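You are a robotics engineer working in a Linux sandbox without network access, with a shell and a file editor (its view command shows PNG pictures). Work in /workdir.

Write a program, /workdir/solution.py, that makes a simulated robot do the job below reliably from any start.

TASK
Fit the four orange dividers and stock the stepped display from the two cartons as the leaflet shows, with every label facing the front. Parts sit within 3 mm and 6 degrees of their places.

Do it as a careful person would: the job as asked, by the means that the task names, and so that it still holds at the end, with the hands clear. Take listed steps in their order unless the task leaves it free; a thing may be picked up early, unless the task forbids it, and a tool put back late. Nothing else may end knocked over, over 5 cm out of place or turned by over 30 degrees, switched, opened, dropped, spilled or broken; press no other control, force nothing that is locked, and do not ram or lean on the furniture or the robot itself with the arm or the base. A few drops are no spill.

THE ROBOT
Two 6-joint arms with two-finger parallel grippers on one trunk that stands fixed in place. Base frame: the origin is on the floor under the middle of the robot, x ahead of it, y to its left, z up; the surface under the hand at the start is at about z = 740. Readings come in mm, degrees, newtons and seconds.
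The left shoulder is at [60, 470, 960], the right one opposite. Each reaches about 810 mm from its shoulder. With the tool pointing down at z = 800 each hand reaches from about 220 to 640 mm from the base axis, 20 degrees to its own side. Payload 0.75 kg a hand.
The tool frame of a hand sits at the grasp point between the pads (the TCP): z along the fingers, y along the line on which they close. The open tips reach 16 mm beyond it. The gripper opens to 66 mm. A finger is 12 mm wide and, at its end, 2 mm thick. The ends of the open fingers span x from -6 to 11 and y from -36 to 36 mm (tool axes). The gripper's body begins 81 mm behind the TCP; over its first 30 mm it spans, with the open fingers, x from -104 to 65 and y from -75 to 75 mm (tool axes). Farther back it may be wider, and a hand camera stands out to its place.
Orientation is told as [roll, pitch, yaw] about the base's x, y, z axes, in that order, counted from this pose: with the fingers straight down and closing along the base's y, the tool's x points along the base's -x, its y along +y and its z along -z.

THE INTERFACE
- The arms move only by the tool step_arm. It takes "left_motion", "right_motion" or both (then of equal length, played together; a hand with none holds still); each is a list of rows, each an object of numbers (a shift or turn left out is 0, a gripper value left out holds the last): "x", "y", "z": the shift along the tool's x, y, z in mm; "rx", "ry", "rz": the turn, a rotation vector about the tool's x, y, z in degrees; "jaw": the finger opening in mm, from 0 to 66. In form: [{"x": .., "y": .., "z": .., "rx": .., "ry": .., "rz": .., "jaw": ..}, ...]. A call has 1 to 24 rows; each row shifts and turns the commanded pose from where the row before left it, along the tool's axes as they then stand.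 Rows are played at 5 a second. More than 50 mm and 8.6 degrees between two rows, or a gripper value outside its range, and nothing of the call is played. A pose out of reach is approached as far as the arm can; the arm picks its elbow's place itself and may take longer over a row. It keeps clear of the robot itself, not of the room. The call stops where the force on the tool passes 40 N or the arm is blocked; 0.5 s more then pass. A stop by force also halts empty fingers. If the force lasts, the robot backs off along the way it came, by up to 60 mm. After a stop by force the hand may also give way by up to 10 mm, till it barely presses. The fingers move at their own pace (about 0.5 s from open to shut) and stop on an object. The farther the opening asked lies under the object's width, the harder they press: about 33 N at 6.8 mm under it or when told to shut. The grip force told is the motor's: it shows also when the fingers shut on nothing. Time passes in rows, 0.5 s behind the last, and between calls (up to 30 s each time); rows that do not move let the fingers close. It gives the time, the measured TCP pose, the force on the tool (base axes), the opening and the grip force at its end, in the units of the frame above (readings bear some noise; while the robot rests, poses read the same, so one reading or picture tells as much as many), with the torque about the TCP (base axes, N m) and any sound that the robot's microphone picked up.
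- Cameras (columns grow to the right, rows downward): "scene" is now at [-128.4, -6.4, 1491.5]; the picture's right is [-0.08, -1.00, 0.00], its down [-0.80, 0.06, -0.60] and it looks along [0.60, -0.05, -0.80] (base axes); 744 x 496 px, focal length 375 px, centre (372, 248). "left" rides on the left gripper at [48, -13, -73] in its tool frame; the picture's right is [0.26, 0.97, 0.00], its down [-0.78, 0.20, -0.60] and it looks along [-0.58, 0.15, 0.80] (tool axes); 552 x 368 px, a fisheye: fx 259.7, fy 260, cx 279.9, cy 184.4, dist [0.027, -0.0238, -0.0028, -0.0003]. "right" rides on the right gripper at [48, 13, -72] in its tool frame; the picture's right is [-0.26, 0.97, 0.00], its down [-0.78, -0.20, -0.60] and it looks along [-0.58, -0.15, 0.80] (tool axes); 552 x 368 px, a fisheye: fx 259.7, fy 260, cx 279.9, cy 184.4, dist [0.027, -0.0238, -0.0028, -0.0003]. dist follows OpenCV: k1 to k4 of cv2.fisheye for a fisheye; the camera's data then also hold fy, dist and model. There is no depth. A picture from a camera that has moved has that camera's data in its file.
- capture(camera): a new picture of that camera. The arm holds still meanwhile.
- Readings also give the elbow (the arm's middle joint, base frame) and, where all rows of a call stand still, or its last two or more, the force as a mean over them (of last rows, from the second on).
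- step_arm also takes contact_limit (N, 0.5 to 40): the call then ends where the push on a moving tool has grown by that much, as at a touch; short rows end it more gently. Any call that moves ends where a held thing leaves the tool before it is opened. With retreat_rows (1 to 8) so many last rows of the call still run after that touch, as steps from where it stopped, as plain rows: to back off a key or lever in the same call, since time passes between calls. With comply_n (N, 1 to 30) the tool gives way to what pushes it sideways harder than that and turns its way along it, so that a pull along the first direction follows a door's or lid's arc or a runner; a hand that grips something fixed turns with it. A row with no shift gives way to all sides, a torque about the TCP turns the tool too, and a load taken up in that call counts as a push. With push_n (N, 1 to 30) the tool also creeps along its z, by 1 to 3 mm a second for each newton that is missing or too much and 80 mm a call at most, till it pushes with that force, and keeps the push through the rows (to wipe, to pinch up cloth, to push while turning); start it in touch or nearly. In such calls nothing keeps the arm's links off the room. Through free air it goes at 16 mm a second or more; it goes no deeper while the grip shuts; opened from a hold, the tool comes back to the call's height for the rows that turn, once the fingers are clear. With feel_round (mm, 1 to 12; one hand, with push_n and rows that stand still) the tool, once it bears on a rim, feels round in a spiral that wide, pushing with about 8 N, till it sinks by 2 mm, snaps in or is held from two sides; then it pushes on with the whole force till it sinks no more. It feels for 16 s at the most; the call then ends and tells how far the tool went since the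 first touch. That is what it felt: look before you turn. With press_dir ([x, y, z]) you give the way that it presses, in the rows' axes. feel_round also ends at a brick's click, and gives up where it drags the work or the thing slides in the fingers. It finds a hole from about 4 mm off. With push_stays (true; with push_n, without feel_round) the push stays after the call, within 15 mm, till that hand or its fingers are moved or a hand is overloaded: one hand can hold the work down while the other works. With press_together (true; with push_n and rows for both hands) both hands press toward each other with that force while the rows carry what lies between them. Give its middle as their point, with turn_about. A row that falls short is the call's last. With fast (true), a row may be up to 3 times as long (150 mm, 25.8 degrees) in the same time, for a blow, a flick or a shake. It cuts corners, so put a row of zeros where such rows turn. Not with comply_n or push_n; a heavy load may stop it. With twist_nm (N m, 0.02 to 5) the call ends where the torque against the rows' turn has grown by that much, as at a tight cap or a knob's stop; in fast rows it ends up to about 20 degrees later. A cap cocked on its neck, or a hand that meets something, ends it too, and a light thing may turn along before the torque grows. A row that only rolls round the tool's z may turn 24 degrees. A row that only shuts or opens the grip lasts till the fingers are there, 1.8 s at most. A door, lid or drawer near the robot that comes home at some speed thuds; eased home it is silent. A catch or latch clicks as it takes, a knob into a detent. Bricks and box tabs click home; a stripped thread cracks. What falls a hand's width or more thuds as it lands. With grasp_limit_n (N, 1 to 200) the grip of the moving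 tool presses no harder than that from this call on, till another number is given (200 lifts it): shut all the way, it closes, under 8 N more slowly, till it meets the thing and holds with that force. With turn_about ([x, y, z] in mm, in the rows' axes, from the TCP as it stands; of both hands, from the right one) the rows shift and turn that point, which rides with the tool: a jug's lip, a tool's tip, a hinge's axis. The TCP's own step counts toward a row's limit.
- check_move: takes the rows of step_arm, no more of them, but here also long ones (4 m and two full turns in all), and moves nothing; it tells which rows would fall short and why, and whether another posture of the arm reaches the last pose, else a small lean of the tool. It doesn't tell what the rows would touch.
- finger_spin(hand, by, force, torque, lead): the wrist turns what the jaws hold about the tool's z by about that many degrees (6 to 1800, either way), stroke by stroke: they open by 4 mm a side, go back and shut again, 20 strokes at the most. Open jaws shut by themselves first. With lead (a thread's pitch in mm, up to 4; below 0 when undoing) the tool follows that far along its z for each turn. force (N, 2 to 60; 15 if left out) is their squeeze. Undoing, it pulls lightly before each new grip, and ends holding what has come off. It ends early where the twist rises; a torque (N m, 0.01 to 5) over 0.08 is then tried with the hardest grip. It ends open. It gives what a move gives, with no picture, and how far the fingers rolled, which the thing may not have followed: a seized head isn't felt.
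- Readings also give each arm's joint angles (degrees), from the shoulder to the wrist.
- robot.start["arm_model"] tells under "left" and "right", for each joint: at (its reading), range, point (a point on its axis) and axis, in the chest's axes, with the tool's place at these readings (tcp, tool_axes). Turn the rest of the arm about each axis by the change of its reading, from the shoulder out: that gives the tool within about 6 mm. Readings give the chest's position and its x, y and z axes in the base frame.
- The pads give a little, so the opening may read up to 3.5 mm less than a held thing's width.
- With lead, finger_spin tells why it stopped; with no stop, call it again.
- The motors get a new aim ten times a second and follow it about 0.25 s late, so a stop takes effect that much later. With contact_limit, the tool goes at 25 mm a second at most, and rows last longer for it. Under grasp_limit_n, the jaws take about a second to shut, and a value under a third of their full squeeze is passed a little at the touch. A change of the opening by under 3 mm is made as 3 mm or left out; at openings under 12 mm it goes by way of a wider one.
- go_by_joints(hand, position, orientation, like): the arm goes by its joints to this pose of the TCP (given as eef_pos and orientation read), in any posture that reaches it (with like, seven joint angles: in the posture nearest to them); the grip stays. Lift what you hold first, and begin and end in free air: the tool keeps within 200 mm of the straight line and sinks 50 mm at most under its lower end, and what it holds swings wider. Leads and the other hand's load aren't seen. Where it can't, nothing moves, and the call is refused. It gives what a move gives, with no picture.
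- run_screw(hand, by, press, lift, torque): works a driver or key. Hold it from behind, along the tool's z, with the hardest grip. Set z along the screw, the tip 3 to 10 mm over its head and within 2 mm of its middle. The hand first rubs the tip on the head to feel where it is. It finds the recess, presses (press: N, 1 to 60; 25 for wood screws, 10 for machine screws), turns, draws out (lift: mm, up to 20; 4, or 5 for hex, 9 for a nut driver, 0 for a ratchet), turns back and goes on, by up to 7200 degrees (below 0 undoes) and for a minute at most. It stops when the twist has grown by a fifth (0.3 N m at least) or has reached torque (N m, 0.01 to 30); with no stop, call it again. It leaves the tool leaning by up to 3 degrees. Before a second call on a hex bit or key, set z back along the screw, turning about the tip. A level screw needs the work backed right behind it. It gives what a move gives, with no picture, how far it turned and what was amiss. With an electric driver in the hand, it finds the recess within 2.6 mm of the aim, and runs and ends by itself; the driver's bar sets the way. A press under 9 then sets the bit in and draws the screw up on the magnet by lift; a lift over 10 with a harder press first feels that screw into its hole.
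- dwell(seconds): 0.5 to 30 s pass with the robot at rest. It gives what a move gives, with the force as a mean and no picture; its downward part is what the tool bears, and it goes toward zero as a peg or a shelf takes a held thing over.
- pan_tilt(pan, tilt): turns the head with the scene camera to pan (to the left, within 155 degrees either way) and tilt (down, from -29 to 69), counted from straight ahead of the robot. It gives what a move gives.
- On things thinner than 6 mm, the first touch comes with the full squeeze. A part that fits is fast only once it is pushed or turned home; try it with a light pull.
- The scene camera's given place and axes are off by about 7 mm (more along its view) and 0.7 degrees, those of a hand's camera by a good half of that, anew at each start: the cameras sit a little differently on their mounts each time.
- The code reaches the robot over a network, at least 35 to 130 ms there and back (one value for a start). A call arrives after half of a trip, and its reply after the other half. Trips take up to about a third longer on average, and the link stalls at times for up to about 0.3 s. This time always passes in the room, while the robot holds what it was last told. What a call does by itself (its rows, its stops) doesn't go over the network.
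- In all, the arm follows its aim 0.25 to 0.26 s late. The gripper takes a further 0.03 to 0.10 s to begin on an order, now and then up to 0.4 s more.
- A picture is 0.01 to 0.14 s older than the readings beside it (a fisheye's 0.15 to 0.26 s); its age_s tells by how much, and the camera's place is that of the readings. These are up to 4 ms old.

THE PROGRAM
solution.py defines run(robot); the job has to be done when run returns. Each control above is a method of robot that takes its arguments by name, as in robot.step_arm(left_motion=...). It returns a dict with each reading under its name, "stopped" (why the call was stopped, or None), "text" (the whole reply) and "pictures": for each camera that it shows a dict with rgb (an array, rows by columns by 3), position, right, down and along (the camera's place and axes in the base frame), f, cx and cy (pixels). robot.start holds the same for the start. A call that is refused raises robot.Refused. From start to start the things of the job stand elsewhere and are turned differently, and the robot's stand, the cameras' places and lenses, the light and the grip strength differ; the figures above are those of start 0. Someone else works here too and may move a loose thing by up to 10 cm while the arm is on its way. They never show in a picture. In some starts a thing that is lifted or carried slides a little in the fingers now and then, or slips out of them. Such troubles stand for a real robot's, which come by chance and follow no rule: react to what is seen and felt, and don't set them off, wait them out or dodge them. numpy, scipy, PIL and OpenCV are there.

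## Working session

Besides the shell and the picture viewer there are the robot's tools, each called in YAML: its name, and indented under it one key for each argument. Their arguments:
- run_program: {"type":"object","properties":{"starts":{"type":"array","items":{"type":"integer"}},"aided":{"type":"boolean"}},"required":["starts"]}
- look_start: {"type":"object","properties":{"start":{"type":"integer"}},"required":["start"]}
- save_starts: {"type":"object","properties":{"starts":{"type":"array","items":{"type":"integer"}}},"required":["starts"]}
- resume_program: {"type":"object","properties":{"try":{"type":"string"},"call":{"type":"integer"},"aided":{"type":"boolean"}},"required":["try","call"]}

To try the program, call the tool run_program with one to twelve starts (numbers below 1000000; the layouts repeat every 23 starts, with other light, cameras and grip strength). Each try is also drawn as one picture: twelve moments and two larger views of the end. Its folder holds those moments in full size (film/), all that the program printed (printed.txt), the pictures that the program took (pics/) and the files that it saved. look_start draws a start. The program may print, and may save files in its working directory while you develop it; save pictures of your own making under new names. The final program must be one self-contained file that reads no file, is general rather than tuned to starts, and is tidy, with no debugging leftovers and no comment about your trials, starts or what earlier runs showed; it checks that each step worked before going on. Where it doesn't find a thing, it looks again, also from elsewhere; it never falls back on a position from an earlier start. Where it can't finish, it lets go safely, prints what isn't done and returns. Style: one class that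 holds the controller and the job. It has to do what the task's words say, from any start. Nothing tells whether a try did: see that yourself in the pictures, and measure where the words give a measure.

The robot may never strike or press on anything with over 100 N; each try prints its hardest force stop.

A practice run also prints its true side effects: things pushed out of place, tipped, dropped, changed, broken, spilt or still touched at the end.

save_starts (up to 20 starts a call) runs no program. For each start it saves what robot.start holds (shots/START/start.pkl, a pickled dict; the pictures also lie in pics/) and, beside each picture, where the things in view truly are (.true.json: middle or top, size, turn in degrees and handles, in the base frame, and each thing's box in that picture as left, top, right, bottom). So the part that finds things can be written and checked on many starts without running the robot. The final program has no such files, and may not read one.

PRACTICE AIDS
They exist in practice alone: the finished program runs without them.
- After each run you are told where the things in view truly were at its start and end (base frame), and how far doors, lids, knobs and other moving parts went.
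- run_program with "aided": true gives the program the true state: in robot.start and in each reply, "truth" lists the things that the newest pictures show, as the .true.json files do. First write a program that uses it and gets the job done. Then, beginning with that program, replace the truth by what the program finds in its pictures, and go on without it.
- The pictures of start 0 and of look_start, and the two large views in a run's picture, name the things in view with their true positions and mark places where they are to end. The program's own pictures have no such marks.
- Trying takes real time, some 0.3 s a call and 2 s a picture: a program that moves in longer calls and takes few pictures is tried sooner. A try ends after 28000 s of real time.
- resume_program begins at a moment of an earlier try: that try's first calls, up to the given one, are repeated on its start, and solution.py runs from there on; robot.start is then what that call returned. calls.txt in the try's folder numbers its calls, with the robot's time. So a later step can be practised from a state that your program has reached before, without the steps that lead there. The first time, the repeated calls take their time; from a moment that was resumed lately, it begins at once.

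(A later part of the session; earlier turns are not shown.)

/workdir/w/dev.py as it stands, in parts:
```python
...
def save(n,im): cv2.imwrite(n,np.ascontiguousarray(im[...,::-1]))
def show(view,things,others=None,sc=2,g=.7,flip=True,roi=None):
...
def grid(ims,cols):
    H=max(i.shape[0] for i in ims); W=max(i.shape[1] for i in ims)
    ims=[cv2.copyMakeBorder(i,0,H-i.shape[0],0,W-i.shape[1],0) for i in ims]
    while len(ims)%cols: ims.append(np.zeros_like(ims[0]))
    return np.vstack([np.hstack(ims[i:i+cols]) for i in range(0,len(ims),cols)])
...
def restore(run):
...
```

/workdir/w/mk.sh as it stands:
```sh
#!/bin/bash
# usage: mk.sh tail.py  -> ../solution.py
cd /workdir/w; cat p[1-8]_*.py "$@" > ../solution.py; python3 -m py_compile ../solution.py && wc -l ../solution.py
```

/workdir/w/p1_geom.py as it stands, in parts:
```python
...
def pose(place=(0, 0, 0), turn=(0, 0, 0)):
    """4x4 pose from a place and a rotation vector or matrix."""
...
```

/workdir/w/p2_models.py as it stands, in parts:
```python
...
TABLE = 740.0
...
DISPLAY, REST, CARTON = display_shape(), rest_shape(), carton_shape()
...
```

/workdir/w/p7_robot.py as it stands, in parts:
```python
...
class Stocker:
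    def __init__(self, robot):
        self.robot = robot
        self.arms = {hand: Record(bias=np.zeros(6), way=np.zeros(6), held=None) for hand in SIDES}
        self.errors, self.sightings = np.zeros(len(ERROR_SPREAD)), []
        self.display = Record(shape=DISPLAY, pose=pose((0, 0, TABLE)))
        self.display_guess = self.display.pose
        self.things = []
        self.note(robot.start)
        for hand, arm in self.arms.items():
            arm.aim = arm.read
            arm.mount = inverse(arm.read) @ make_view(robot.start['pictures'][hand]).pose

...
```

```bash
cd /workdir/w; cat rec.py e5.py dev.py
```

```text
import pickle, time
np.set_printoptions(suppress=True, precision=2, linewidth=200)
class Rec:
    """records all calls"""
    def __init__(s, robot): s.r = robot; s.start = robot.start; s.Refused = robot.Refused; s.log = [('start', {}, robot.start)]; s.truth = robot.start.get('truth')
    def __getattr__(s, name):
        def call(**k):
            rep = getattr(s.r, name)(**k); s.log.append((name, k, rep))
            if rep.get('truth'): s.truth = rep['truth']
            return rep
        return call
    def save(s, **extra): pickle.dump(dict(log=s.log, **extra), open('log.pkl', 'wb'))
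NAMES = {'shelf divider': DIVIDER, 'divider rest': REST, 'shallow carton': CARTON, 'baby talc bottle': TALC, 'body spray can': CAN, 'blue gel bottle': GEL,
         'mint toothpaste box': BOX, 'cotton swab tub': TUB, 'school glue bottle': GLUE}
def from_truth(tr):
    return [Record(name=t['name'], shape=NAMES[t['name']], pose=pose((*t['centre'][:2], t['foot_top_z'][0]), (0, 0, t['yaw'] + 90))) for t in tr if t['name'] in NAMES]
def dump(r, s, **k):
    r.save(sightings=s.sightings, errors=s.errors, display=s.display.pose, guess=s.display_guess, **k)
def run(robot):
    r = Rec(robot); s = Stocker(r); views = []; truth = None
    try:
        t0 = time.time()
        for h in SIDES: s.park(h)
        print('display', s.find_display(), s.display.pose[:3, 3]); truth = r.truth; s.things = from_truth(truth); print(len(s.things))
        for h in SIDES: s.calibrate(h)
        print('time', time.time() - t0, 'rms', np.std([s.misfit(x, s.errors) for x in s.sightings if x.read is not None], 0))
        def keep(tag, v):
            views.append(dict(tag=tag, n=len(r.log) - 1, tools={h: s.tool(h) for h in SIDES}, jaw={h: s.arms[h].jaw for h in SIDES}))
        if abs(s.display.pose[1, 3]) < 20 and GRIPPER:
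            s.travel('left', tool_pose((440, 150, 1000), -80, 45), rest=3)
            for az, pit in ((0, 0), (90, 0), (150, 0), (-60, 0), (0, 50)):
                s.travel('right', tool_pose((450, -110, 920), az, pit), rest=3); keep('gripper', s.snap('left'))
            s.park('left'); s.park('right')
        rng = np.random.default_rng(0)
        for h in SIDES:
            mine = [t for t in s.things if t.pose[1, 3] * SIDES[h] > 0 and t.shape not in (REST, CARTON, DIVIDER)] if False else [t for t in s.things if (t.pose[1, 3] - s.display.pose[1, 3]) * SIDES[h] > 200 and t.name not in ('shallow carton', 'divider rest', 'shelf divider')]
            for t in mine:
                opts = []
                for az in range(-90, 91, 10):
                    for pit in (0, 15, 30, 45, 60):
                        for dist in (50, 90):
                            T = tool_pose((0, 0, 0), az, pit); c = carry(t.pose, t.shape.middle + Z * t.shape.high[2] * .15)
                            T[:3, 3] = c - T[:3, :3] @ unit(-MOUNTS[h][:3, 3]) * (dist + 20); q = joints_for(h, T)
                            if strain(q) < 1.5 and s.clearance(h, q, OPEN, s.obstacles()) > 16: opts.append((az, pit, dist, T))
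                used = []
                for want in (heading(t.pose), heading(t.pose) - 45, heading(t.pose) + 45):
                    if not opts: break
                    o = min(opts, key=lambda o: abs(o[0] - want) * .7 + (50 - o[1]) * .8 * (t.shape is not BOX) + o[2] * .4 + sum(60 * (abs(o[0] - u) < 25) for u in used))
                    used.append(o[0])
                    try: s.travel(h, o[3], jaw=OPEN, rest=3); keep(t.name, s.snap(h))
                    except Trouble as e: print(e)
            s.park(h)
        print('time', time.time() - t0, {h: s.arms[h].bias for h in SIDES})
    finally:
        dump(r, s, views=views, truth=truth)
GRIPPER = True
import sys, pickle, glob, json, os, time
for _f in sorted(glob.glob(os.path.dirname(os.path.abspath(__file__))+'/p[1-8]_*.py')): exec(compile(open(_f).read(),_f,'exec'))
np.set_printoptions(suppress=True, precision=2, linewidth=170)
def loadpic(f):
    f=f[:-4] if f.endswith('.png') else f
    d=json.load(open(f+'.json')); d['rgb']=cv2.imread(f+'.png')[:,:,::-1].copy(); return d
def save(n,im): cv2.imwrite(n,np.ascontiguousarray(im[...,::-1]))
def show(view,things,others=None,sc=2,g=.7,flip=True,roi=None):
    im=np.clip(view.image/np.percentile(view.image[...,1],97)*.9,0,1)**g*255
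    im=cv2.resize(im.astype(np.uint8),None,fx=sc,fy=sc,interpolation=cv2.INTER_CUBIC)
    for t in things:
        m=outline(view,t,[o for o in (things if others is None else others) if o is not t]); px=project(view,carry(t.pose,t.shape.edge[m.index]))
        if not len(px): continue
        off,ok=find_edges(view,px,m,2)
        for u,k in zip(px,ok): cv2.circle(im,tuple((((u+.5)*sc-.5)*16).round().astype(int).tolist()),12,(0,255,0) if k else (255,0,0),-1,cv2.LINE_AA,4)
    if roi is not None: im=im[int(roi[1]*sc):int(roi[3]*sc),int(roi[0]*sc):int(roi[2]*sc)]
    return np.ascontiguousarray(im[::-1,::-1]) if flip and view.dist is not None else im
def grid(ims,cols):
    H=max(i.shape[0] for i in ims); W=max(i.shape[1] for i in ims)
    ims=[cv2.copyMakeBorder(i,0,H-i.shape[0],0,W-i.shape[1],0) for i in ims]
    while len(ims)%cols: ims.append(np.zeros_like(ims[0]))
    return np.vstack([np.hstack(ims[i:i+cols]) for i in range(0,len(ims),cols)])
def edge_ids(form):
    """for each edge sample: the two corner indices (global) and the share between them"""
    out=np.zeros((len(form.edge),3)); base=0
    for k,(c,_) in enumerate(form.parts):
        for i in np.flatnonzero(form.owner==k):
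            d=c-form.edge[i]; u=unit(form.along[i]); t=d@u; on=norm(d-t[:,None]*u)<1e-4
            a=np.flatnonzero(on&(t<0)); b=np.flatnonzero(on&(t>0)); a=a[t[a].argmax()]; b=b[t[b].argmin()]
            out[i]=base+a,base+b,-t[a]/(t[b]-t[a])
        base+=len(c)
    return out[:,0].astype(int),out[:,1].astype(int),out[:,2]
def param_rates(make,p,form):
    """d(edge sample)/d(param): (n,3,k)"""
    a,b,t=edge_ids(form); C=form.corners; out=[]
    for k in range(len(p)):
        q=np.array(p,float); q[k]+=.01; D=(np.vstack([x[0] for x in make(q)])-C)/.01; out.append(D[a]*(1-t[:,None])+D[b]*t[:,None])
    return np.stack(out,-1)
def ori2R(o): return Rotation.from_euler('xyz', o, degrees=True).as_matrix() @ np.diag([-1.,1,-1])
def read_pose(rep,h): return pose(rep[h+'_eef_pos'],ori2R(rep[h+'_orientation']))
def truth_pose(t): return pose((*t['centre'][:2],t['foot_top_z'][0]),(0,0,t['yaw']+90))
def T_(shape,p,**k): return Record(shape=shape,pose=p,guess=p,**k)
class Fake:
    def __init__(s,start): s.start=start
def restore(run):
    L=pickle.load(open(glob.glob(f'../runs/{run}*/log.pkl')[0],'rb')); s=Stocker(Fake(L['log'][0][2]))
    s.errors,s.sightings,s.display_guess=L['errors'],L['sightings'],L['guess']; s.display.pose=L['display']
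    def snap(n):
        s.note([r for k,_,r in L['log'][:n] if k!='capture'][-1]); s.robot.capture=lambda camera:L['log'][n][2]
        c=L['log'][n][1]['camera']
        return make_view(L['log'][n][2]['pictures'][c]) if c=='scene' else s.snap(c)
    L['caps']=[n for n,(k,a,_) in enumerate(L['log']) if k=='capture']
    return s,L,snap
```

View /workdir/start0/pics/000_scene.png

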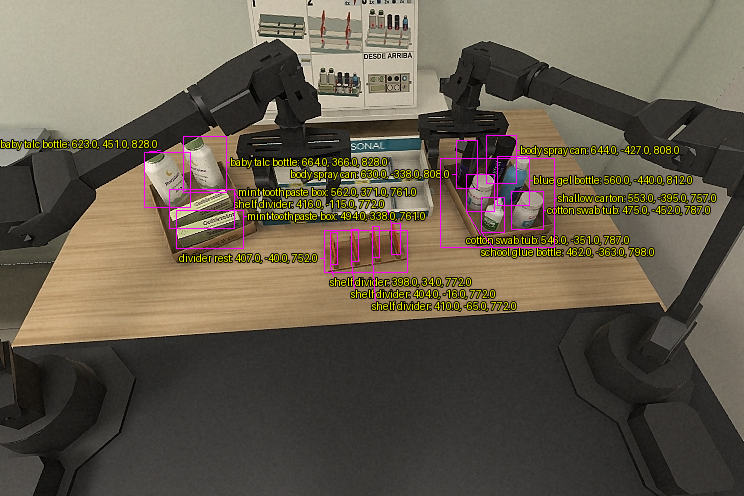

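```bash
cd /workdir/w; python3 - <<'E'
import re
s=open('p7_robot.py').read()
s=s.replace("self.display = Record(shape=DISPLAY, pose=pose((0, 0, TABLE)))","self.display = Record(shape=DISPLAY, pose=pose((520, 0, TABLE)))")
open('p7_robot.py','w').write(s)
E
./mk.sh rec.py e5.py; cat ../shots/5/pics/*scene*.true.json | head -c 1500; ls ../runs
```

```text
819 ../solution.py
{"time_s": 0.0, "things": [{"name": "shelf divider", "centre": [438.0, 14.0, 772.0], "size": [4.0, 68.0, 48.0], "yaw": -110.0, "tilt": 0, "foot_top_z": [748.0, 796.0], "box": [354, 264, 365, 293]}, {"name": "shelf divider", "centre": [421.0, -33.0, 772.0], "size": [4.0, 68.0, 48.0], "yaw": -110.0, "tilt": 0, "foot_top_z": [748.0, 796.0], "box": [374, 269, 384, 299]}, {"name": "shelf divider", "centre": [404.0, -80.0, 772.0], "size": [4.0, 68.0, 48.0], "yaw": -110.0, "tilt": 0, "foot_top_z": [748.0, 796.0], "box": [394, 274, 404, 304]}, {"name": "shelf divider", "centre": [387.0, -127.0, 772.0], "size": [4.0, 68.0, 48.0], "yaw": -110.0, "tilt": 0, "foot_top_z": [748.0, 796.0], "box": [414, 279, 424, 310]}, {"name": "baby talc bottle", "centre": [636.0, 440.0, 828.0], "size": [70.0, 48.0, 168.0], "yaw": -34.0, "tilt": 0, "foot_top_z": [744.0, 912.0], "box": [181, 193, 222, 242]}, {"name": "baby talc bottle", "centre": [669.0, 351.0, 828.0], "size": [70.0, 48.0, 168.0], "yaw": -119.0, "tilt": 0, "foot_top_z": [744.0, 912.0], "box": [219, 182, 255, 231]}, {"name": "body spray can", "centre": [704.0, -293.0, 808.0], "size": [49.0, 49.0, 128.0], "yaw": -4.0, "tilt": 0, "foot_top_z": [744.0, 872.0], "box": [453, 173, 479, 218]}, {"name": "body spray can", "centre": [743.0, -374.0, 808.0], "size": [49.0, 49.0, 128.0], "yaw": -109.0, "tilt": 0, "foot_top_z": [744.0, 872.0], "box": [477, 165, 504, 205]}, {"name":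 "blue gel bottle", "centre": [667.0, -412.0, 812.0], "size": [52.0, 52.0,002_start1
004_start0
005_start20
006_start10
007_start0
008_start14
008_start5
```

run_program:
  starts: [5,14]
  aided: true

```text
start 5: the program ran to its end; ended at 374 s after 166 calls; force stops 0; side effects: none; picture: runs/009_start5/film.png
truly, at the start (base frame, mm): shelf divider middle [438.0, 14.0, 772.0], turned -110.0 degrees; shelf divider middle [421.0, -33.0, 772.0], turned -110.0 degrees; shelf divider middle [404.0, -80.0, 772.0], turned -110.0 degrees; shelf divider middle [387.0, -127.0, 772.0], turned -110.0 degrees; baby talc bottle middle [636.0, 440.0, 828.0], turned -34.0 degrees; baby talc bottle middle [669.0, 351.0, 828.0], turned -119.0 degrees; body spray can middle [704.0, -293.0, 808.0], turned -4.0 degrees; body spray can middle [743.0, -374.0, 808.0], turned -109.0 degrees; blue gel bottle middle [667.0, -412.0, 812.0], turned 6.0 degrees; mint toothpaste box middle [568.0, 366.0, 761.0], turned -65.0 degrees; mint toothpaste box middle [497.0, 340.0, 761.0], turned -74.0 degrees; cotton swab tub middle [627.0, -331.0, 787.0], turned -129.0 degrees; cotton swab tub middle [591.0, -449.0, 787.0], turned -24.0 degrees; school glue bottle middle [551.0, -368.0, 798.0], turned -119.0 degrees; divider rest middle [413.0, -56.0, 752.0], turned -110.0 degrees
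truly, at the end (base frame, mm): shelf divider middle [438.0, 14.0, 772.0], turned -110.0 degrees; shelf divider middle [421.0, -33.0, 772.0], turned -110.0 degrees; shelf divider middle [404.0, -80.0, 772.0], turned -110.0 degrees; shelf divider middle [387.0, -127.0, 772.0], turned -110.0 degrees; baby talc bottle middle [636.0, 440.0, 828.0], turned -34.0 degrees; baby talc bottle middle [669.0, 351.0, 828.0], turned -119.0 degrees; body spray can middle [704.0, -293.0, 808.0], turned -4.0 degrees; body spray can middle [743.0, -374.0, 808.0], turned -109.0 degrees; blue gel bottle middle [667.0, -412.0, 812.0], turned 6.0 degrees; mint toothpaste box middle [568.0, 366.0, 761.0], turned -65.0 degrees; mint toothpaste box middle [497.0, 340.0, 761.0], turned -74.0 degrees; cotton swab tub middle [627.0, -331.0, 787.0], turned -129.0 degrees; cotton swab tub middle [591.0, -449.0, 787.0], turned -24.0 degrees; school glue bottle middle [551.0, -368.0, 798.0], turned -119.0 degrees; shallow carton middle [577.0, 369.0, 757.0], turned -69.0 degrees
ime 87.05376434326172 rms [1.09 0.74 1.35 0.08 0.27 0.06]
   travel left [np.int32(0), 1] 1 [546.]
   travel right [np.int32(0), 1] 1 [625.]
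   travel right [np.int32(0), 1] 30 [437.]
   travel right [np.int32(0), 1] 14 [314.]
   travel right [np.int32(0), 1] 118 [944.]
   travel right [np.int32(0), 1] 18 [328.]
   travel left [np.int32(0), 1] 1 [545.]
   travel right [np.int32(0), 1] 13 [744.]
   travel left [np.int32(0), np.int32(14), 1] 61 [661. 218.]
   travel left [np.int32(0), np.int32(2), 1] 27 [199. 255.]
   travel left [np.int32(0), np.int32(14), 1] 123 [1001.  225.]
   travel left [np.int32(0), np.int32(2), 1] 21 [212. 220.]
   travel left [np.int32(0), np.int32(5), np.int32(14), 1] 92 [237. 446. 240.]
   travel left [np.int32(0), np.int32(5), np.int32(16), 1] 134 [287. 739. 237.]
   travel left [np.int32(0), np.int32(5), 1] 61 [190. 419.]
   travel left [np.int32(0), 1] 16 [335.]
   travel left [np.int32(0), np.int32(3), 1] 51 [115. 479.]
   travel left [np.int32(0), np.int32(3), 1] 16 [118. 276.]
   travel left [np.int32(0), 1] 18 [351.]
   travel left [np.int32(0), 1] 52 [575.]
   travel left [np.int32(0), 1] 1 [512.]
   travel right [np.int32(0), np.int32(12), 1] 25 [614. 130.]
   travel right [np.int32(0), 1] 17 [351.]
   travel right [np.int32(0), np.int32(14), 1] 48 [436. 168.]
   travel right [np.int32(0), np.int32(3), np.int32(16), 1] 98 [142. 514. 296.]
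   travel right [np.int32(0), 1] 1 [91.]
   travel right [np.int32(0), 1] 1 [71.]
   travel right [np.int32(0), np.int32(5), np.int32(16), 1] 86 [261. 365. 267.]
   travel right [np.int32(0), np.int32(5), 1] 27 [209. 266.]
   travel right [np.int32(0), np.int32(14), 1] 29 [273. 219.]
   travel right [np.int32(0), np.int32(7), np.int32(16), 1] 124 [280. 846. 256.]
   travel right [np.int32(0), np.int32(15), 1] 58 [343. 337.]
   travel right [np.int32(0), np.int32(5), np.int32(12), 1] 99 [213. 506. 130.]
   travel right [np.int32(0), np.int32(3), np.int32(18), 1] 106 [151. 471. 311.]
   travel right [np.int32(0), np.int32(2), 1] 53 [160. 467.]
   travel right [np.int32(0), np.int32(3), np.int32(14), 1] 86 [182. 446. 172.]
   travel right [np.int32(0), np.int32(7), np.int32(18), 1] 124 [228. 950. 305.]
   travel right [np.int32(0), 1] 18 [365.]
   travel right [np.int32(0), np.int32(19), 1] 126 [771. 460.]
   travel right [np.int32(0), 1] 17 [548.]
time 278.48097825050354 {'left': array([-0.15, -0.51, -0.18,  0.86, -0.1 , -0.4 ]), 'right': array([-0.19, -0.38,  0.04,  0.65, -0.23, -0.26])}

start 14: the program ran to its end; ended at 393 s after 171 calls; force stops 0; side effects: none; picture: runs/009_start14/film.png
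truly, at the start (base frame, mm): shelf divider middle [427.0, 140.0, 772.0], turned -108.0 degrees; shelf divider middle [412.0, 93.0, 772.0], turned -108.0 degrees; shelf divider middle [397.0, 45.0, 772.0], turned -108.0 degrees; shelf divider middle [381.0, -3.0, 772.0], turned -108.0 degrees; baby talc bottle middle [743.0, 372.0, 828.0], turned -72.0 degrees; baby talc bottle middle [716.0, 281.0, 828.0], turned -157.0 degrees; body spray can middle [727.0, -384.0, 808.0], turned -39.0 degrees; body spray can middle [714.0, -473.0, 808.0], turned -144.0 degrees; blue gel bottle middle [630.0, -460.0, 812.0], turned -29.0 degrees; mint toothpaste box middle [644.0, 355.0, 761.0], turned -103.0 degrees; mint toothpaste box middle [572.0, 377.0, 761.0], turned -112.0 degrees; cotton swab tub middle [643.0, -371.0, 787.0], turned -164.0 degrees; cotton swab tub middle [546.0, -448.0, 787.0], turned -59.0 degrees; school glue bottle middle [559.0, -359.0, 798.0], turned -154.0 degrees; divider rest middle [404.0, 69.0, 752.0], turned -108.0 degrees
truly, at the end (base frame, mm): shelf divider middle [427.0, 140.0, 772.0], turned -108.0 degrees; shelf divider middle [412.0, 93.0, 772.0], turned -108.0 degrees; shelf divider middle [397.0, 45.0, 772.0], turned -108.0 degrees; shelf divider middle [381.0, -3.0, 772.0], turned -108.0 degrees; baby talc bottle middle [743.0, 372.0, 828.0], turned -72.0 degrees; baby talc bottle middle [716.0, 281.0, 828.0], turned -157.0 degrees; body spray can middle [727.0, -384.0, 808.0], turned -39.0 degrees; body spray can middle [714.0, -473.0, 808.0], turned -144.0 degrees; blue gel bottle middle [630.0, -460.0, 812.0], turned -29.0 degrees; mint toothpaste box middle [644.0, 355.0, 761.0], turned -103.0 degrees; mint toothpaste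 box middle [572.0, 377.0, 761.0], turned -112.0 degrees; cotton swab tub middle [643.0, -371.0, 787.0], turned -164.0 degrees; cotton swab tub middle [546.0, -448.0, 787.0], turned -59.0 degrees; school glue bottle middle [559.0, -359.0, 798.0], turned -154.0 degrees
6 0.13]
   travel left [np.int32(0), 1] 1 [539.]
   travel right [np.int32(0), 1] 1 [630.]
   travel right [np.int32(0), 1] 31 [441.]
   travel right [np.int32(0), 1] 12 [312.]
   travel right [np.int32(0), 1] 118 [941.]
   travel right [np.int32(0), 1] 18 [326.]
   travel left [np.int32(0), 1] 1 [546.]
   travel right [np.int32(0), 1] 13 [745.]
   travel left [np.int32(0), 1] 21 [719.]
   travel left [np.int32(0), np.int32(16), 1] 124 [968. 344.]
   travel left [np.int32(0), np.int32(11), 1] 26 [233. 224.]
   travel left [np.int32(0), np.int32(2), 1] 21 [259. 192.]
   travel left [np.int32(0), np.int32(16), 1] 123 [939. 317.]
   travel left [np.int32(0), np.int32(13), 1] 32 [276. 226.]
   travel left [np.int32(0), np.int32(7), 1] 61 [249. 429.]
   travel left [np.int32(0), 1] 18 [353.]
   travel left [np.int32(0), np.int32(3), 1] 46 [115. 494.]
   travel left [np.int32(0), np.int32(3), 1] 22 [115. 316.]
   travel left [np.int32(0), 1] 18 [347.]
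   travel left [np.int32(0), np.int32(3), 1] 57 [113. 476.]
   travel left [np.int32(0), 1] 1 [493.]
   travel right [np.int32(0), np.int32(17), 1] 23 [409. 306.]
   travel right [np.int32(0), 1] 20 [383.]
   travel right [np.int32(0), 1] 18 [381.]
   travel right [np.int32(0), np.int32(14), 1] 31 [332. 217.]
   travel right [np.int32(0), np.int32(5), np.int32(16), 1] 122 [273. 540. 234.]
   travel right [np.int32(0), np.int32(7), np.int32(14), 1] 123 [256. 536. 217.]
   travel right [np.int32(0), np.int32(5), np.int32(16), 1] 130 [357. 594. 231.]
   travel right [np.int32(0), np.int32(9), 1] 77 [328. 372.]
   travel right [np.int32(0), np.int32(18), 1] 82 [389. 306.]
   travel right [np.int32(0), np.int32(9), np.int32(16), 1] 127 [311. 794. 230.]
   travel right [np.int32(0), np.int32(7), 1] 33 [257. 294.]
   travel right [np.int32(0), np.int32(14), 1] 33 [316. 183.]
   travel right [np.int32(0), np.int32(3), np.int32(18), 1] 98 [150. 515. 394.]
   travel right [np.int32(0), np.int32(9), np.int32(13), 1] 103 [ 411. 1169.  195.]
   travel right [np.int32(0), np.int32(6), np.int32(16), 1] 118 [ 352. 1172.  225.]
   travel right [np.int32(0), np.int32(9), np.int32(16), 1] 120 [ 332. 1002.  237.]
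   travel right [np.int32(0), np.int32(3), 1] 24 [165. 268.]
   travel right [np.int32(0), np.int32(6), 1] 58 [293. 359.]
   travel right [np.int32(0), np.int32(3), 1] 60 [129. 771.]
time 287.59650683403015 {'left': array([-0.33, -0.2 , -0.34,  0.52, -0.26, -0.43]), 'right': array([ 0.02, -0.26,  0.23, -0.75, -0.48,  0.19])}
```

```bash
cd /workdir/w; grep -v travel ../runs/009_start5/printed.txt; cat > t.py <<'E'
from dev import *
s,L,snap=restore('009_start5')
print([(v['tag'],v['n']) for v in L['views']])
ims=[]
for v in L['views'][:5]:
    w=snap(v['n']); ims.append(show(w,[],sc=1.2,g=.5))
save('a.png',grid(ims,3))
ims=[]
for v in L['views'][5:]:
    w=snap(v['n']); ims.append(show(w,[],sc=.6,g=.7))
save('b.png',grid(ims,6))
E
python3 t.py
```

```text
display 0.733930203382052 [511.25  -6.38 740.  ]
15
left fingers [np.float64(0.68), np.float64(0.78)] [-3.46  1.21  2.9   0.17 -0.03 -0.38]
left fingers [np.float64(0.73), np.float64(0.79)] [-3.53  1.16  2.97  0.17  0.01 -0.41]
left fingers [np.float64(0.72), np.float64(0.68)] [-3.61  1.16  3.08  0.17  0.06 -0.41]
left display 0.69 [ 2.44  1.13  3.43  0.42  1.32 -3.73] [-5.46  2.41 -0.2   0.97]
left display 0.66 [-0.22 -0.34 -0.66 -0.1  -0.04 -0.09] [-4.71  3.55 -0.01  1.3 ]
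left display 0.77 [-0.19  2.21 -0.63  0.09  0.02  0.04] [-2.77  2.71 -0.53  0.81]
left display 0.59 [ 0.72 -0.81 -0.74  0.05 -0.17  0.01] [-2.56  3.27  0.53  0.67]
left display 0.64 [-2.25 -0.77 -0.23  0.02  0.04 -0.19] [-3.42  2.67 -2.22  0.45]
left display 0.62 [-0.71 -0.17 -1.37  0.13 -0.12  0.03] [-3.41  2.91 -1.97  0.39]
left display 0.6 [ 1.37 -0.14 -1.28 -0.14  0.01 -0.02] [-3.18  3.15 -2.44  0.43]
left display 0.57 [ 0.31 -1.12 -0.73  0.1  -0.23  0.09] [-2.96  3.47 -2.14  0.38]
[-0.14  0.29  0.39 -0.25  0.64  3.05 -0.02 -0.08  0.09 -3.24  1.64  2.76  0.19  0.17 -0.29]
right fingers [np.float64(0.02), np.float64(0.63)] [0. 0. 0. 0. 0. 0.]
right fingers [np.float64(0.04), np.float64(0.16)] [0. 0. 0. 0. 0. 0.]
right fingers [np.float64(0.02), np.float64(0.35)] [0. 0. 0. 0. 0. 0.]
right display 0.45 [-0.55  1.45 -4.92 -0.06 -1.44  1.58] [-2.3   4.11 -2.09  0.46]
right display 0.54 [-3.47 -1.49 -3.54 -0.   -0.67  0.01] [ 0.45  6.73 -2.1   0.79]
right display 0.55 [-2.57 -0.61 -2.68  0.05 -0.43  0.18] [ 2.21  8.47 -2.02  1.  ]
right display 0.56 [ 0.82  2.31  1.34  0.18 -0.18 -0.04] [ 2.62  9.22 -1.78  1.04]
right display 0.65 [-0.33 -1.31  0.05  0.2  -0.05  0.15] [ 2.73  9.33 -1.84  1.04]
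right display 0.59 [ 0.24 -0.64 -0.38  0.26 -0.21  0.07] [ 2.59  9.55 -1.27  1.04]
right display 0.56 [-1.42  0.68 -0.42 -0.04 -0.16  0.01] [ 2.69  9.74 -1.11  1.05]
right display 0.55 [-0.29  0.31  0.05  0.12 -0.06  0.05] [ 2.68  9.95 -0.8   1.05]
[ 1.11  0.13 -0.   -1.69 -1.61 -1.08  0.01 -0.06 -0.05 -3.23 -1.21  5.97 -0.21 -0.15 -0.02]
time 87.05376434326172 rms [1.09 0.74 1.35 0.08 0.27 0.06]
time 278.48097825050354 {'left': array([-0.15, -0.51, -0.18,  0.86, -0.1 , -0.4 ]), 'right': array([-0.19, -0.38,  0.04,  0.65, -0.23, -0.26])}
[('gripper', 58), ('gripper', 60), ('gripper', 62), ('gripper', 65), ('gripper', 67), ('baby talc bottle', 72), ('baby talc bottle', 75), ('baby talc bottle', 79), ('baby talc bottle', 82), ('baby talc bottle', 86), ('baby talc bottle', 90), ('mint toothpaste box', 93), ('mint toothpaste box', 95), ('mint toothpaste box', 98), ('mint toothpaste box', 101), ('mint toothpaste box', 103), ('mint toothpaste box', 105), ('body spray can', 109), ('body spray can', 111), ('body spray can', 114), ('body spray can', 118), ('body spray can', 120), ('body spray can', 122), ('blue gel bottle', 126), ('blue gel bottle', 129), ('blue gel bottle', 132), ('cotton swab tub', 137), ('cotton swab tub', 140), ('cotton swab tub', 144), ('cotton swab tub', 148), ('cotton swab tub', 151), ('cotton swab tub', 155), ('school glue bottle', 160), ('school glue bottle', 162), ('school glue bottle', 165)]
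```

View /workdir/w/a.png

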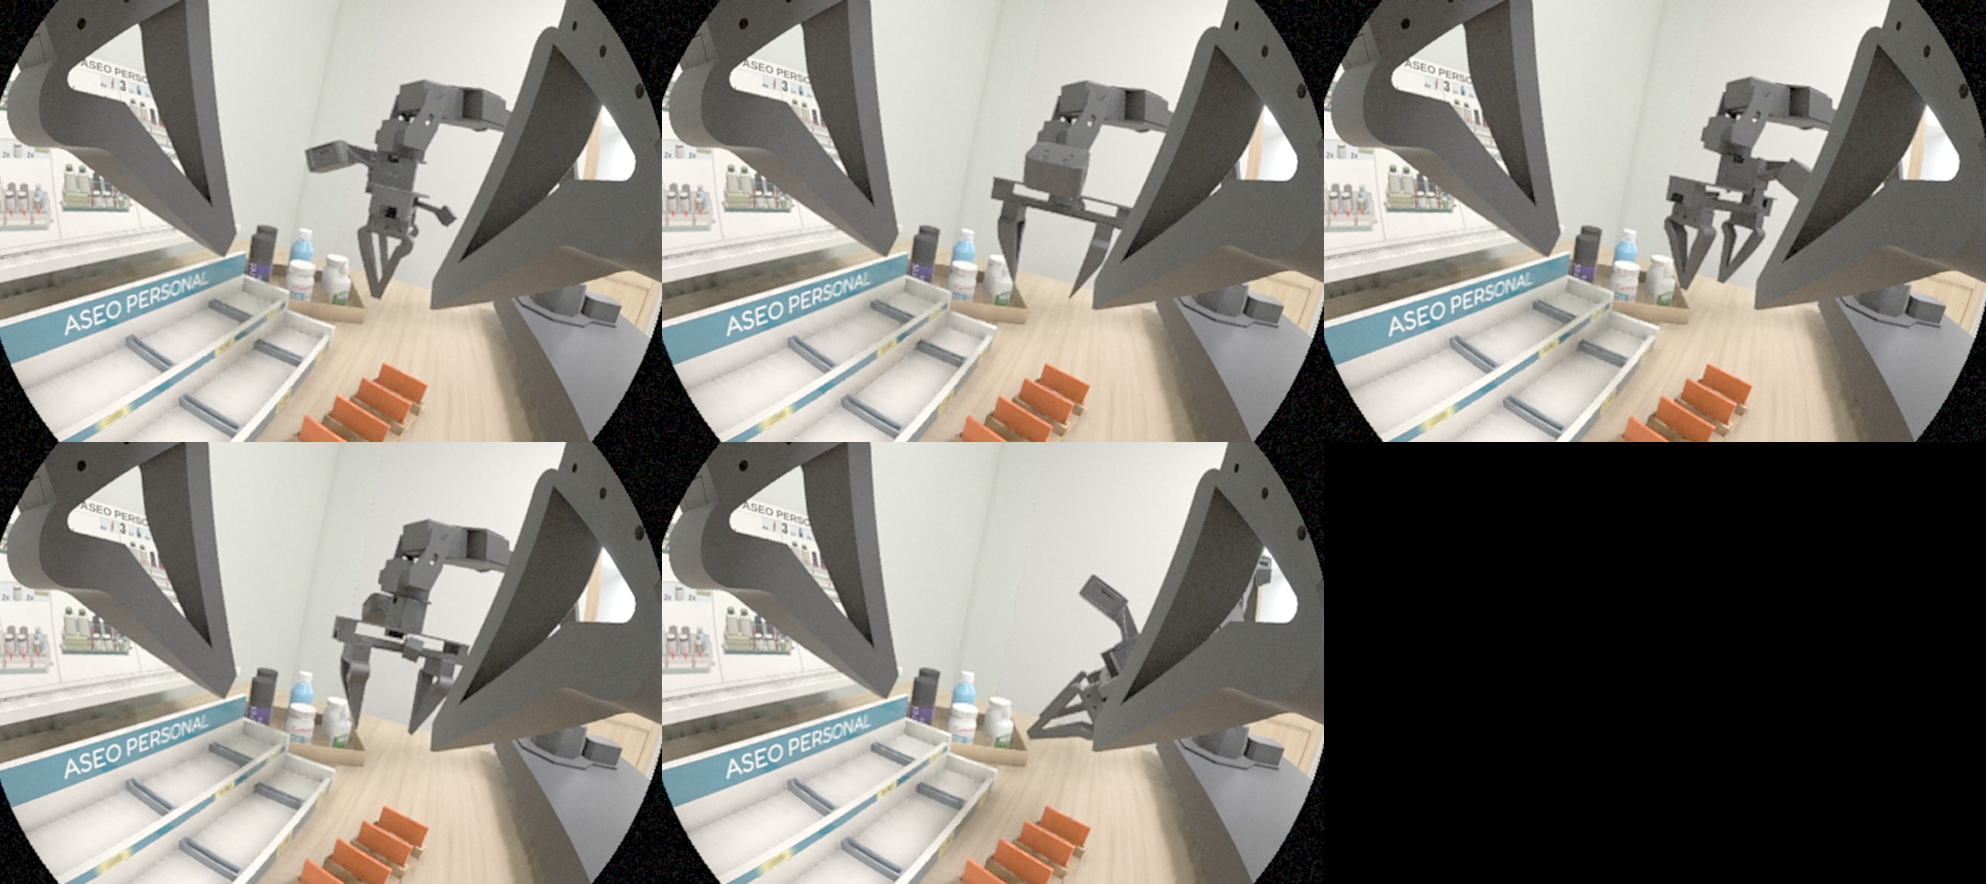

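View /workdir/w/b.png

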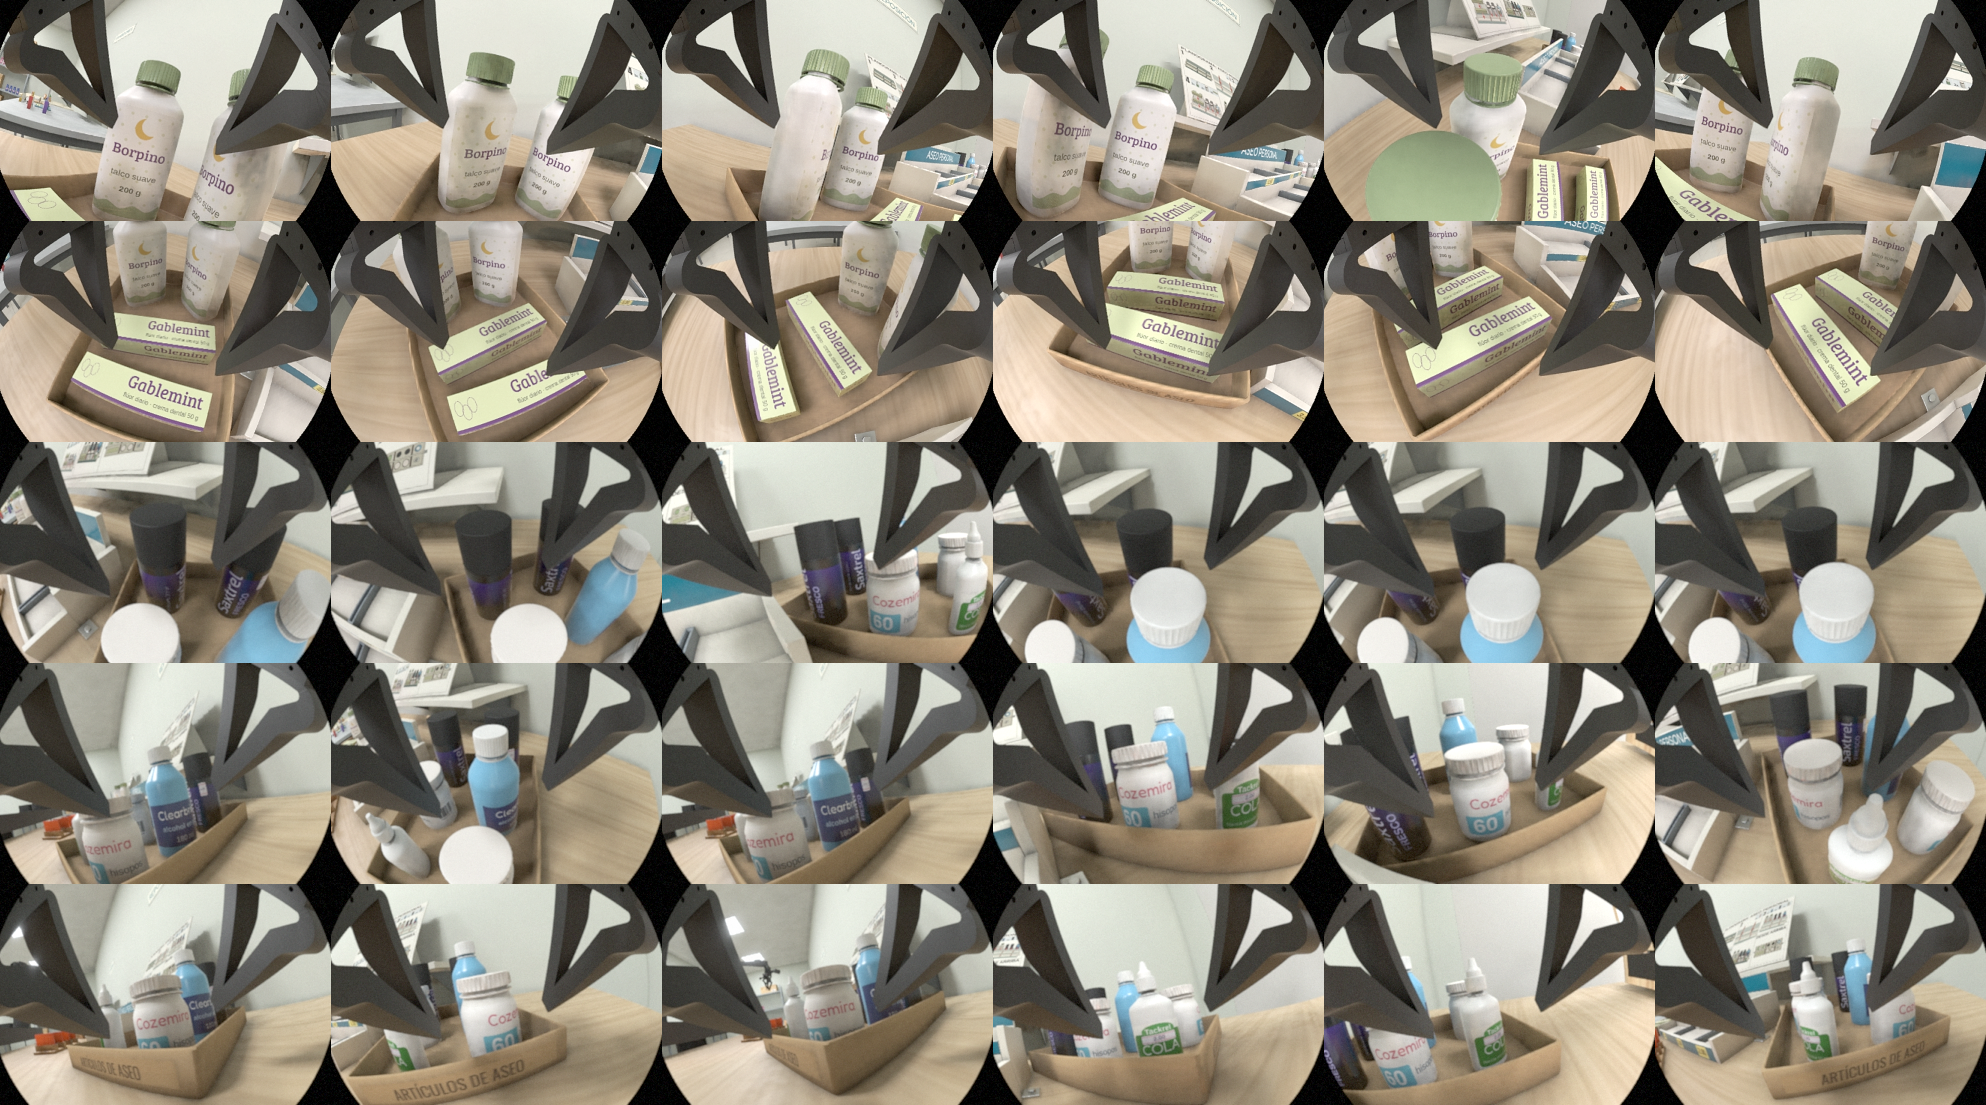

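```bash
cd /workdir/w; grep -v travel ../runs/009_start14/printed.txt; cat > t.py <<'E'
from dev import *
s,L,snap=restore('009_start5')
print(L['caps'])
ims=[]
for n in L['caps'][12:15]:
    v=snap(n); ims.append(show(v,v.blockers,sc=1.2,g=.5))
for n in L['caps'][1:4]:
    v=snap(n); ims.append(show(v,v.blockers,sc=1.2,g=.5))
save('a.png',grid(ims,3))
E
python3 t.py
```

```text
display 0.6612602340069428 [519.12  -5.82 740.  ]
14
left fingers [np.float64(0.8), np.float64(0.73)] [-2.29 -2.89  1.32 -0.13 -0.29  0.29]
left fingers [np.float64(0.76), np.float64(0.69)] [-2.25 -2.88  1.47 -0.13 -0.37  0.3 ]
left fingers [np.float64(0.68), np.float64(0.65)] [-2.22 -2.88  1.48 -0.14 -0.38  0.3 ]
left display 0.75 [ 3.05 -3.28  3.55 -2.94  0.06  0.93] [-2.53 -1.98  0.04 -0.14]
left display 0.66 [-0.62 -1.06  1.13 -0.05  0.21  0.03] [-5.23 -4.23  0.12  0.74]
left display 0.78 [-0.18  2.66 -0.91  0.09  0.26  0.05] [-2.38 -3.81 -0.42  0.17]
left display 0.63 [ 1.53 -1.26 -0.47  0.02 -0.09  0.13] [-1.32 -0.97  0.85  0.2 ]
left display 0.68 [-1.91 -2.17  1.24  0.04  0.13 -0.12] [-1.53 -1.21 -1.41  0.02]
left display 0.62 [ 0.42 -1.86 -0.96  0.18 -0.25  0.34] [-0.63 -0.97 -0.9  -0.03]
left display 0.62 [ 1.44 -0.42 -2.27 -0.32  0.09 -0.14] [-0.72 -0.56 -1.02  0.05]
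left display 0.6 [ 0.16 -2.25  0.33  0.01 -0.07  0.27] [-0.82 -0.52 -0.55 -0.05]
[ 0.12  0.5  -0.65 -1.82 -1.47 -1.23 -0.03 -0.03  0.04 -1.84 -2.19  1.06  0.03 -0.27  0.51]
right fingers [np.float64(0.38), np.float64(0.06)] [0. 0. 0. 0. 0. 0.]
right fingers [np.float64(0.02), np.float64(0.05)] [0. 0. 0. 0. 0. 0.]
right fingers [np.float64(0.06), np.float64(0.02)] [0. 0. 0. 0. 0. 0.]
right display 0.39 [ 0.12 -1.47  0.22  0.04 -0.02  0.16] [-0.82 -0.52 -0.55 -0.05]
right display 0.17 [ 0.12 -1.47  0.22  0.04 -0.02  0.16] [-0.82 -0.52 -0.55 -0.05]
right display 0.51 [10.8  -5.78  1.31 -0.27  1.92 -3.29] [-5.72 -5.13 -0.58 -0.62]
right display 0.59 [-0.45 -0.15  3.43  0.13  0.29  0.14] [-3.82 -3.17 -0.48 -0.41]
right display 0.66 [ 4.82 -0.74  0.59 -0.87 -0.25 -0.12] [-6.14 -4.52  0.1  -0.74]
right display 0.63 [ 2.51  1.12  0.79  0.09 -0.43 -0.45] [-5.64 -3.59  0.69 -0.7 ]
right display 0.53 [-0.05 -0.96 -0.41  0.25  0.07  0.09] [-5.86 -3.53  0.92 -0.74]
right display 0.6 [-1.18 -0.    0.21  0.14 -0.01  0.08] [-5.32 -2.71  1.23 -0.69]
[-1.23 -0.02 -0.02  0.28  2.08  2.82 -0.03  0.05  0.06 -4.73 -0.94 -0.96 -0.48 -0.2   0.07]
time 83.04701089859009 rms [0.8  1.08 0.94 0.13 0.16 0.13]
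time 287.59650683403015 {'left': array([-0.33, -0.2 , -0.34,  0.52, -0.26, -0.43]), 'right': array([ 0.02, -0.26,  0.23, -0.75, -0.48,  0.19])}
[4, 7, 9, 11, 13, 15, 17, 19, 21, 23, 25, 28, 32, 34, 36, 38, 40, 42, 44, 46, 48, 51, 54, 58, 60, 62, 65, 67, 72, 75, 79, 82, 86, 90, 93, 95, 98, 101, 103, 105, 109, 111, 114, 118, 120, 122, 126, 129, 132, 137, 140, 144, 148, 151, 155, 160, 162, 165]
```

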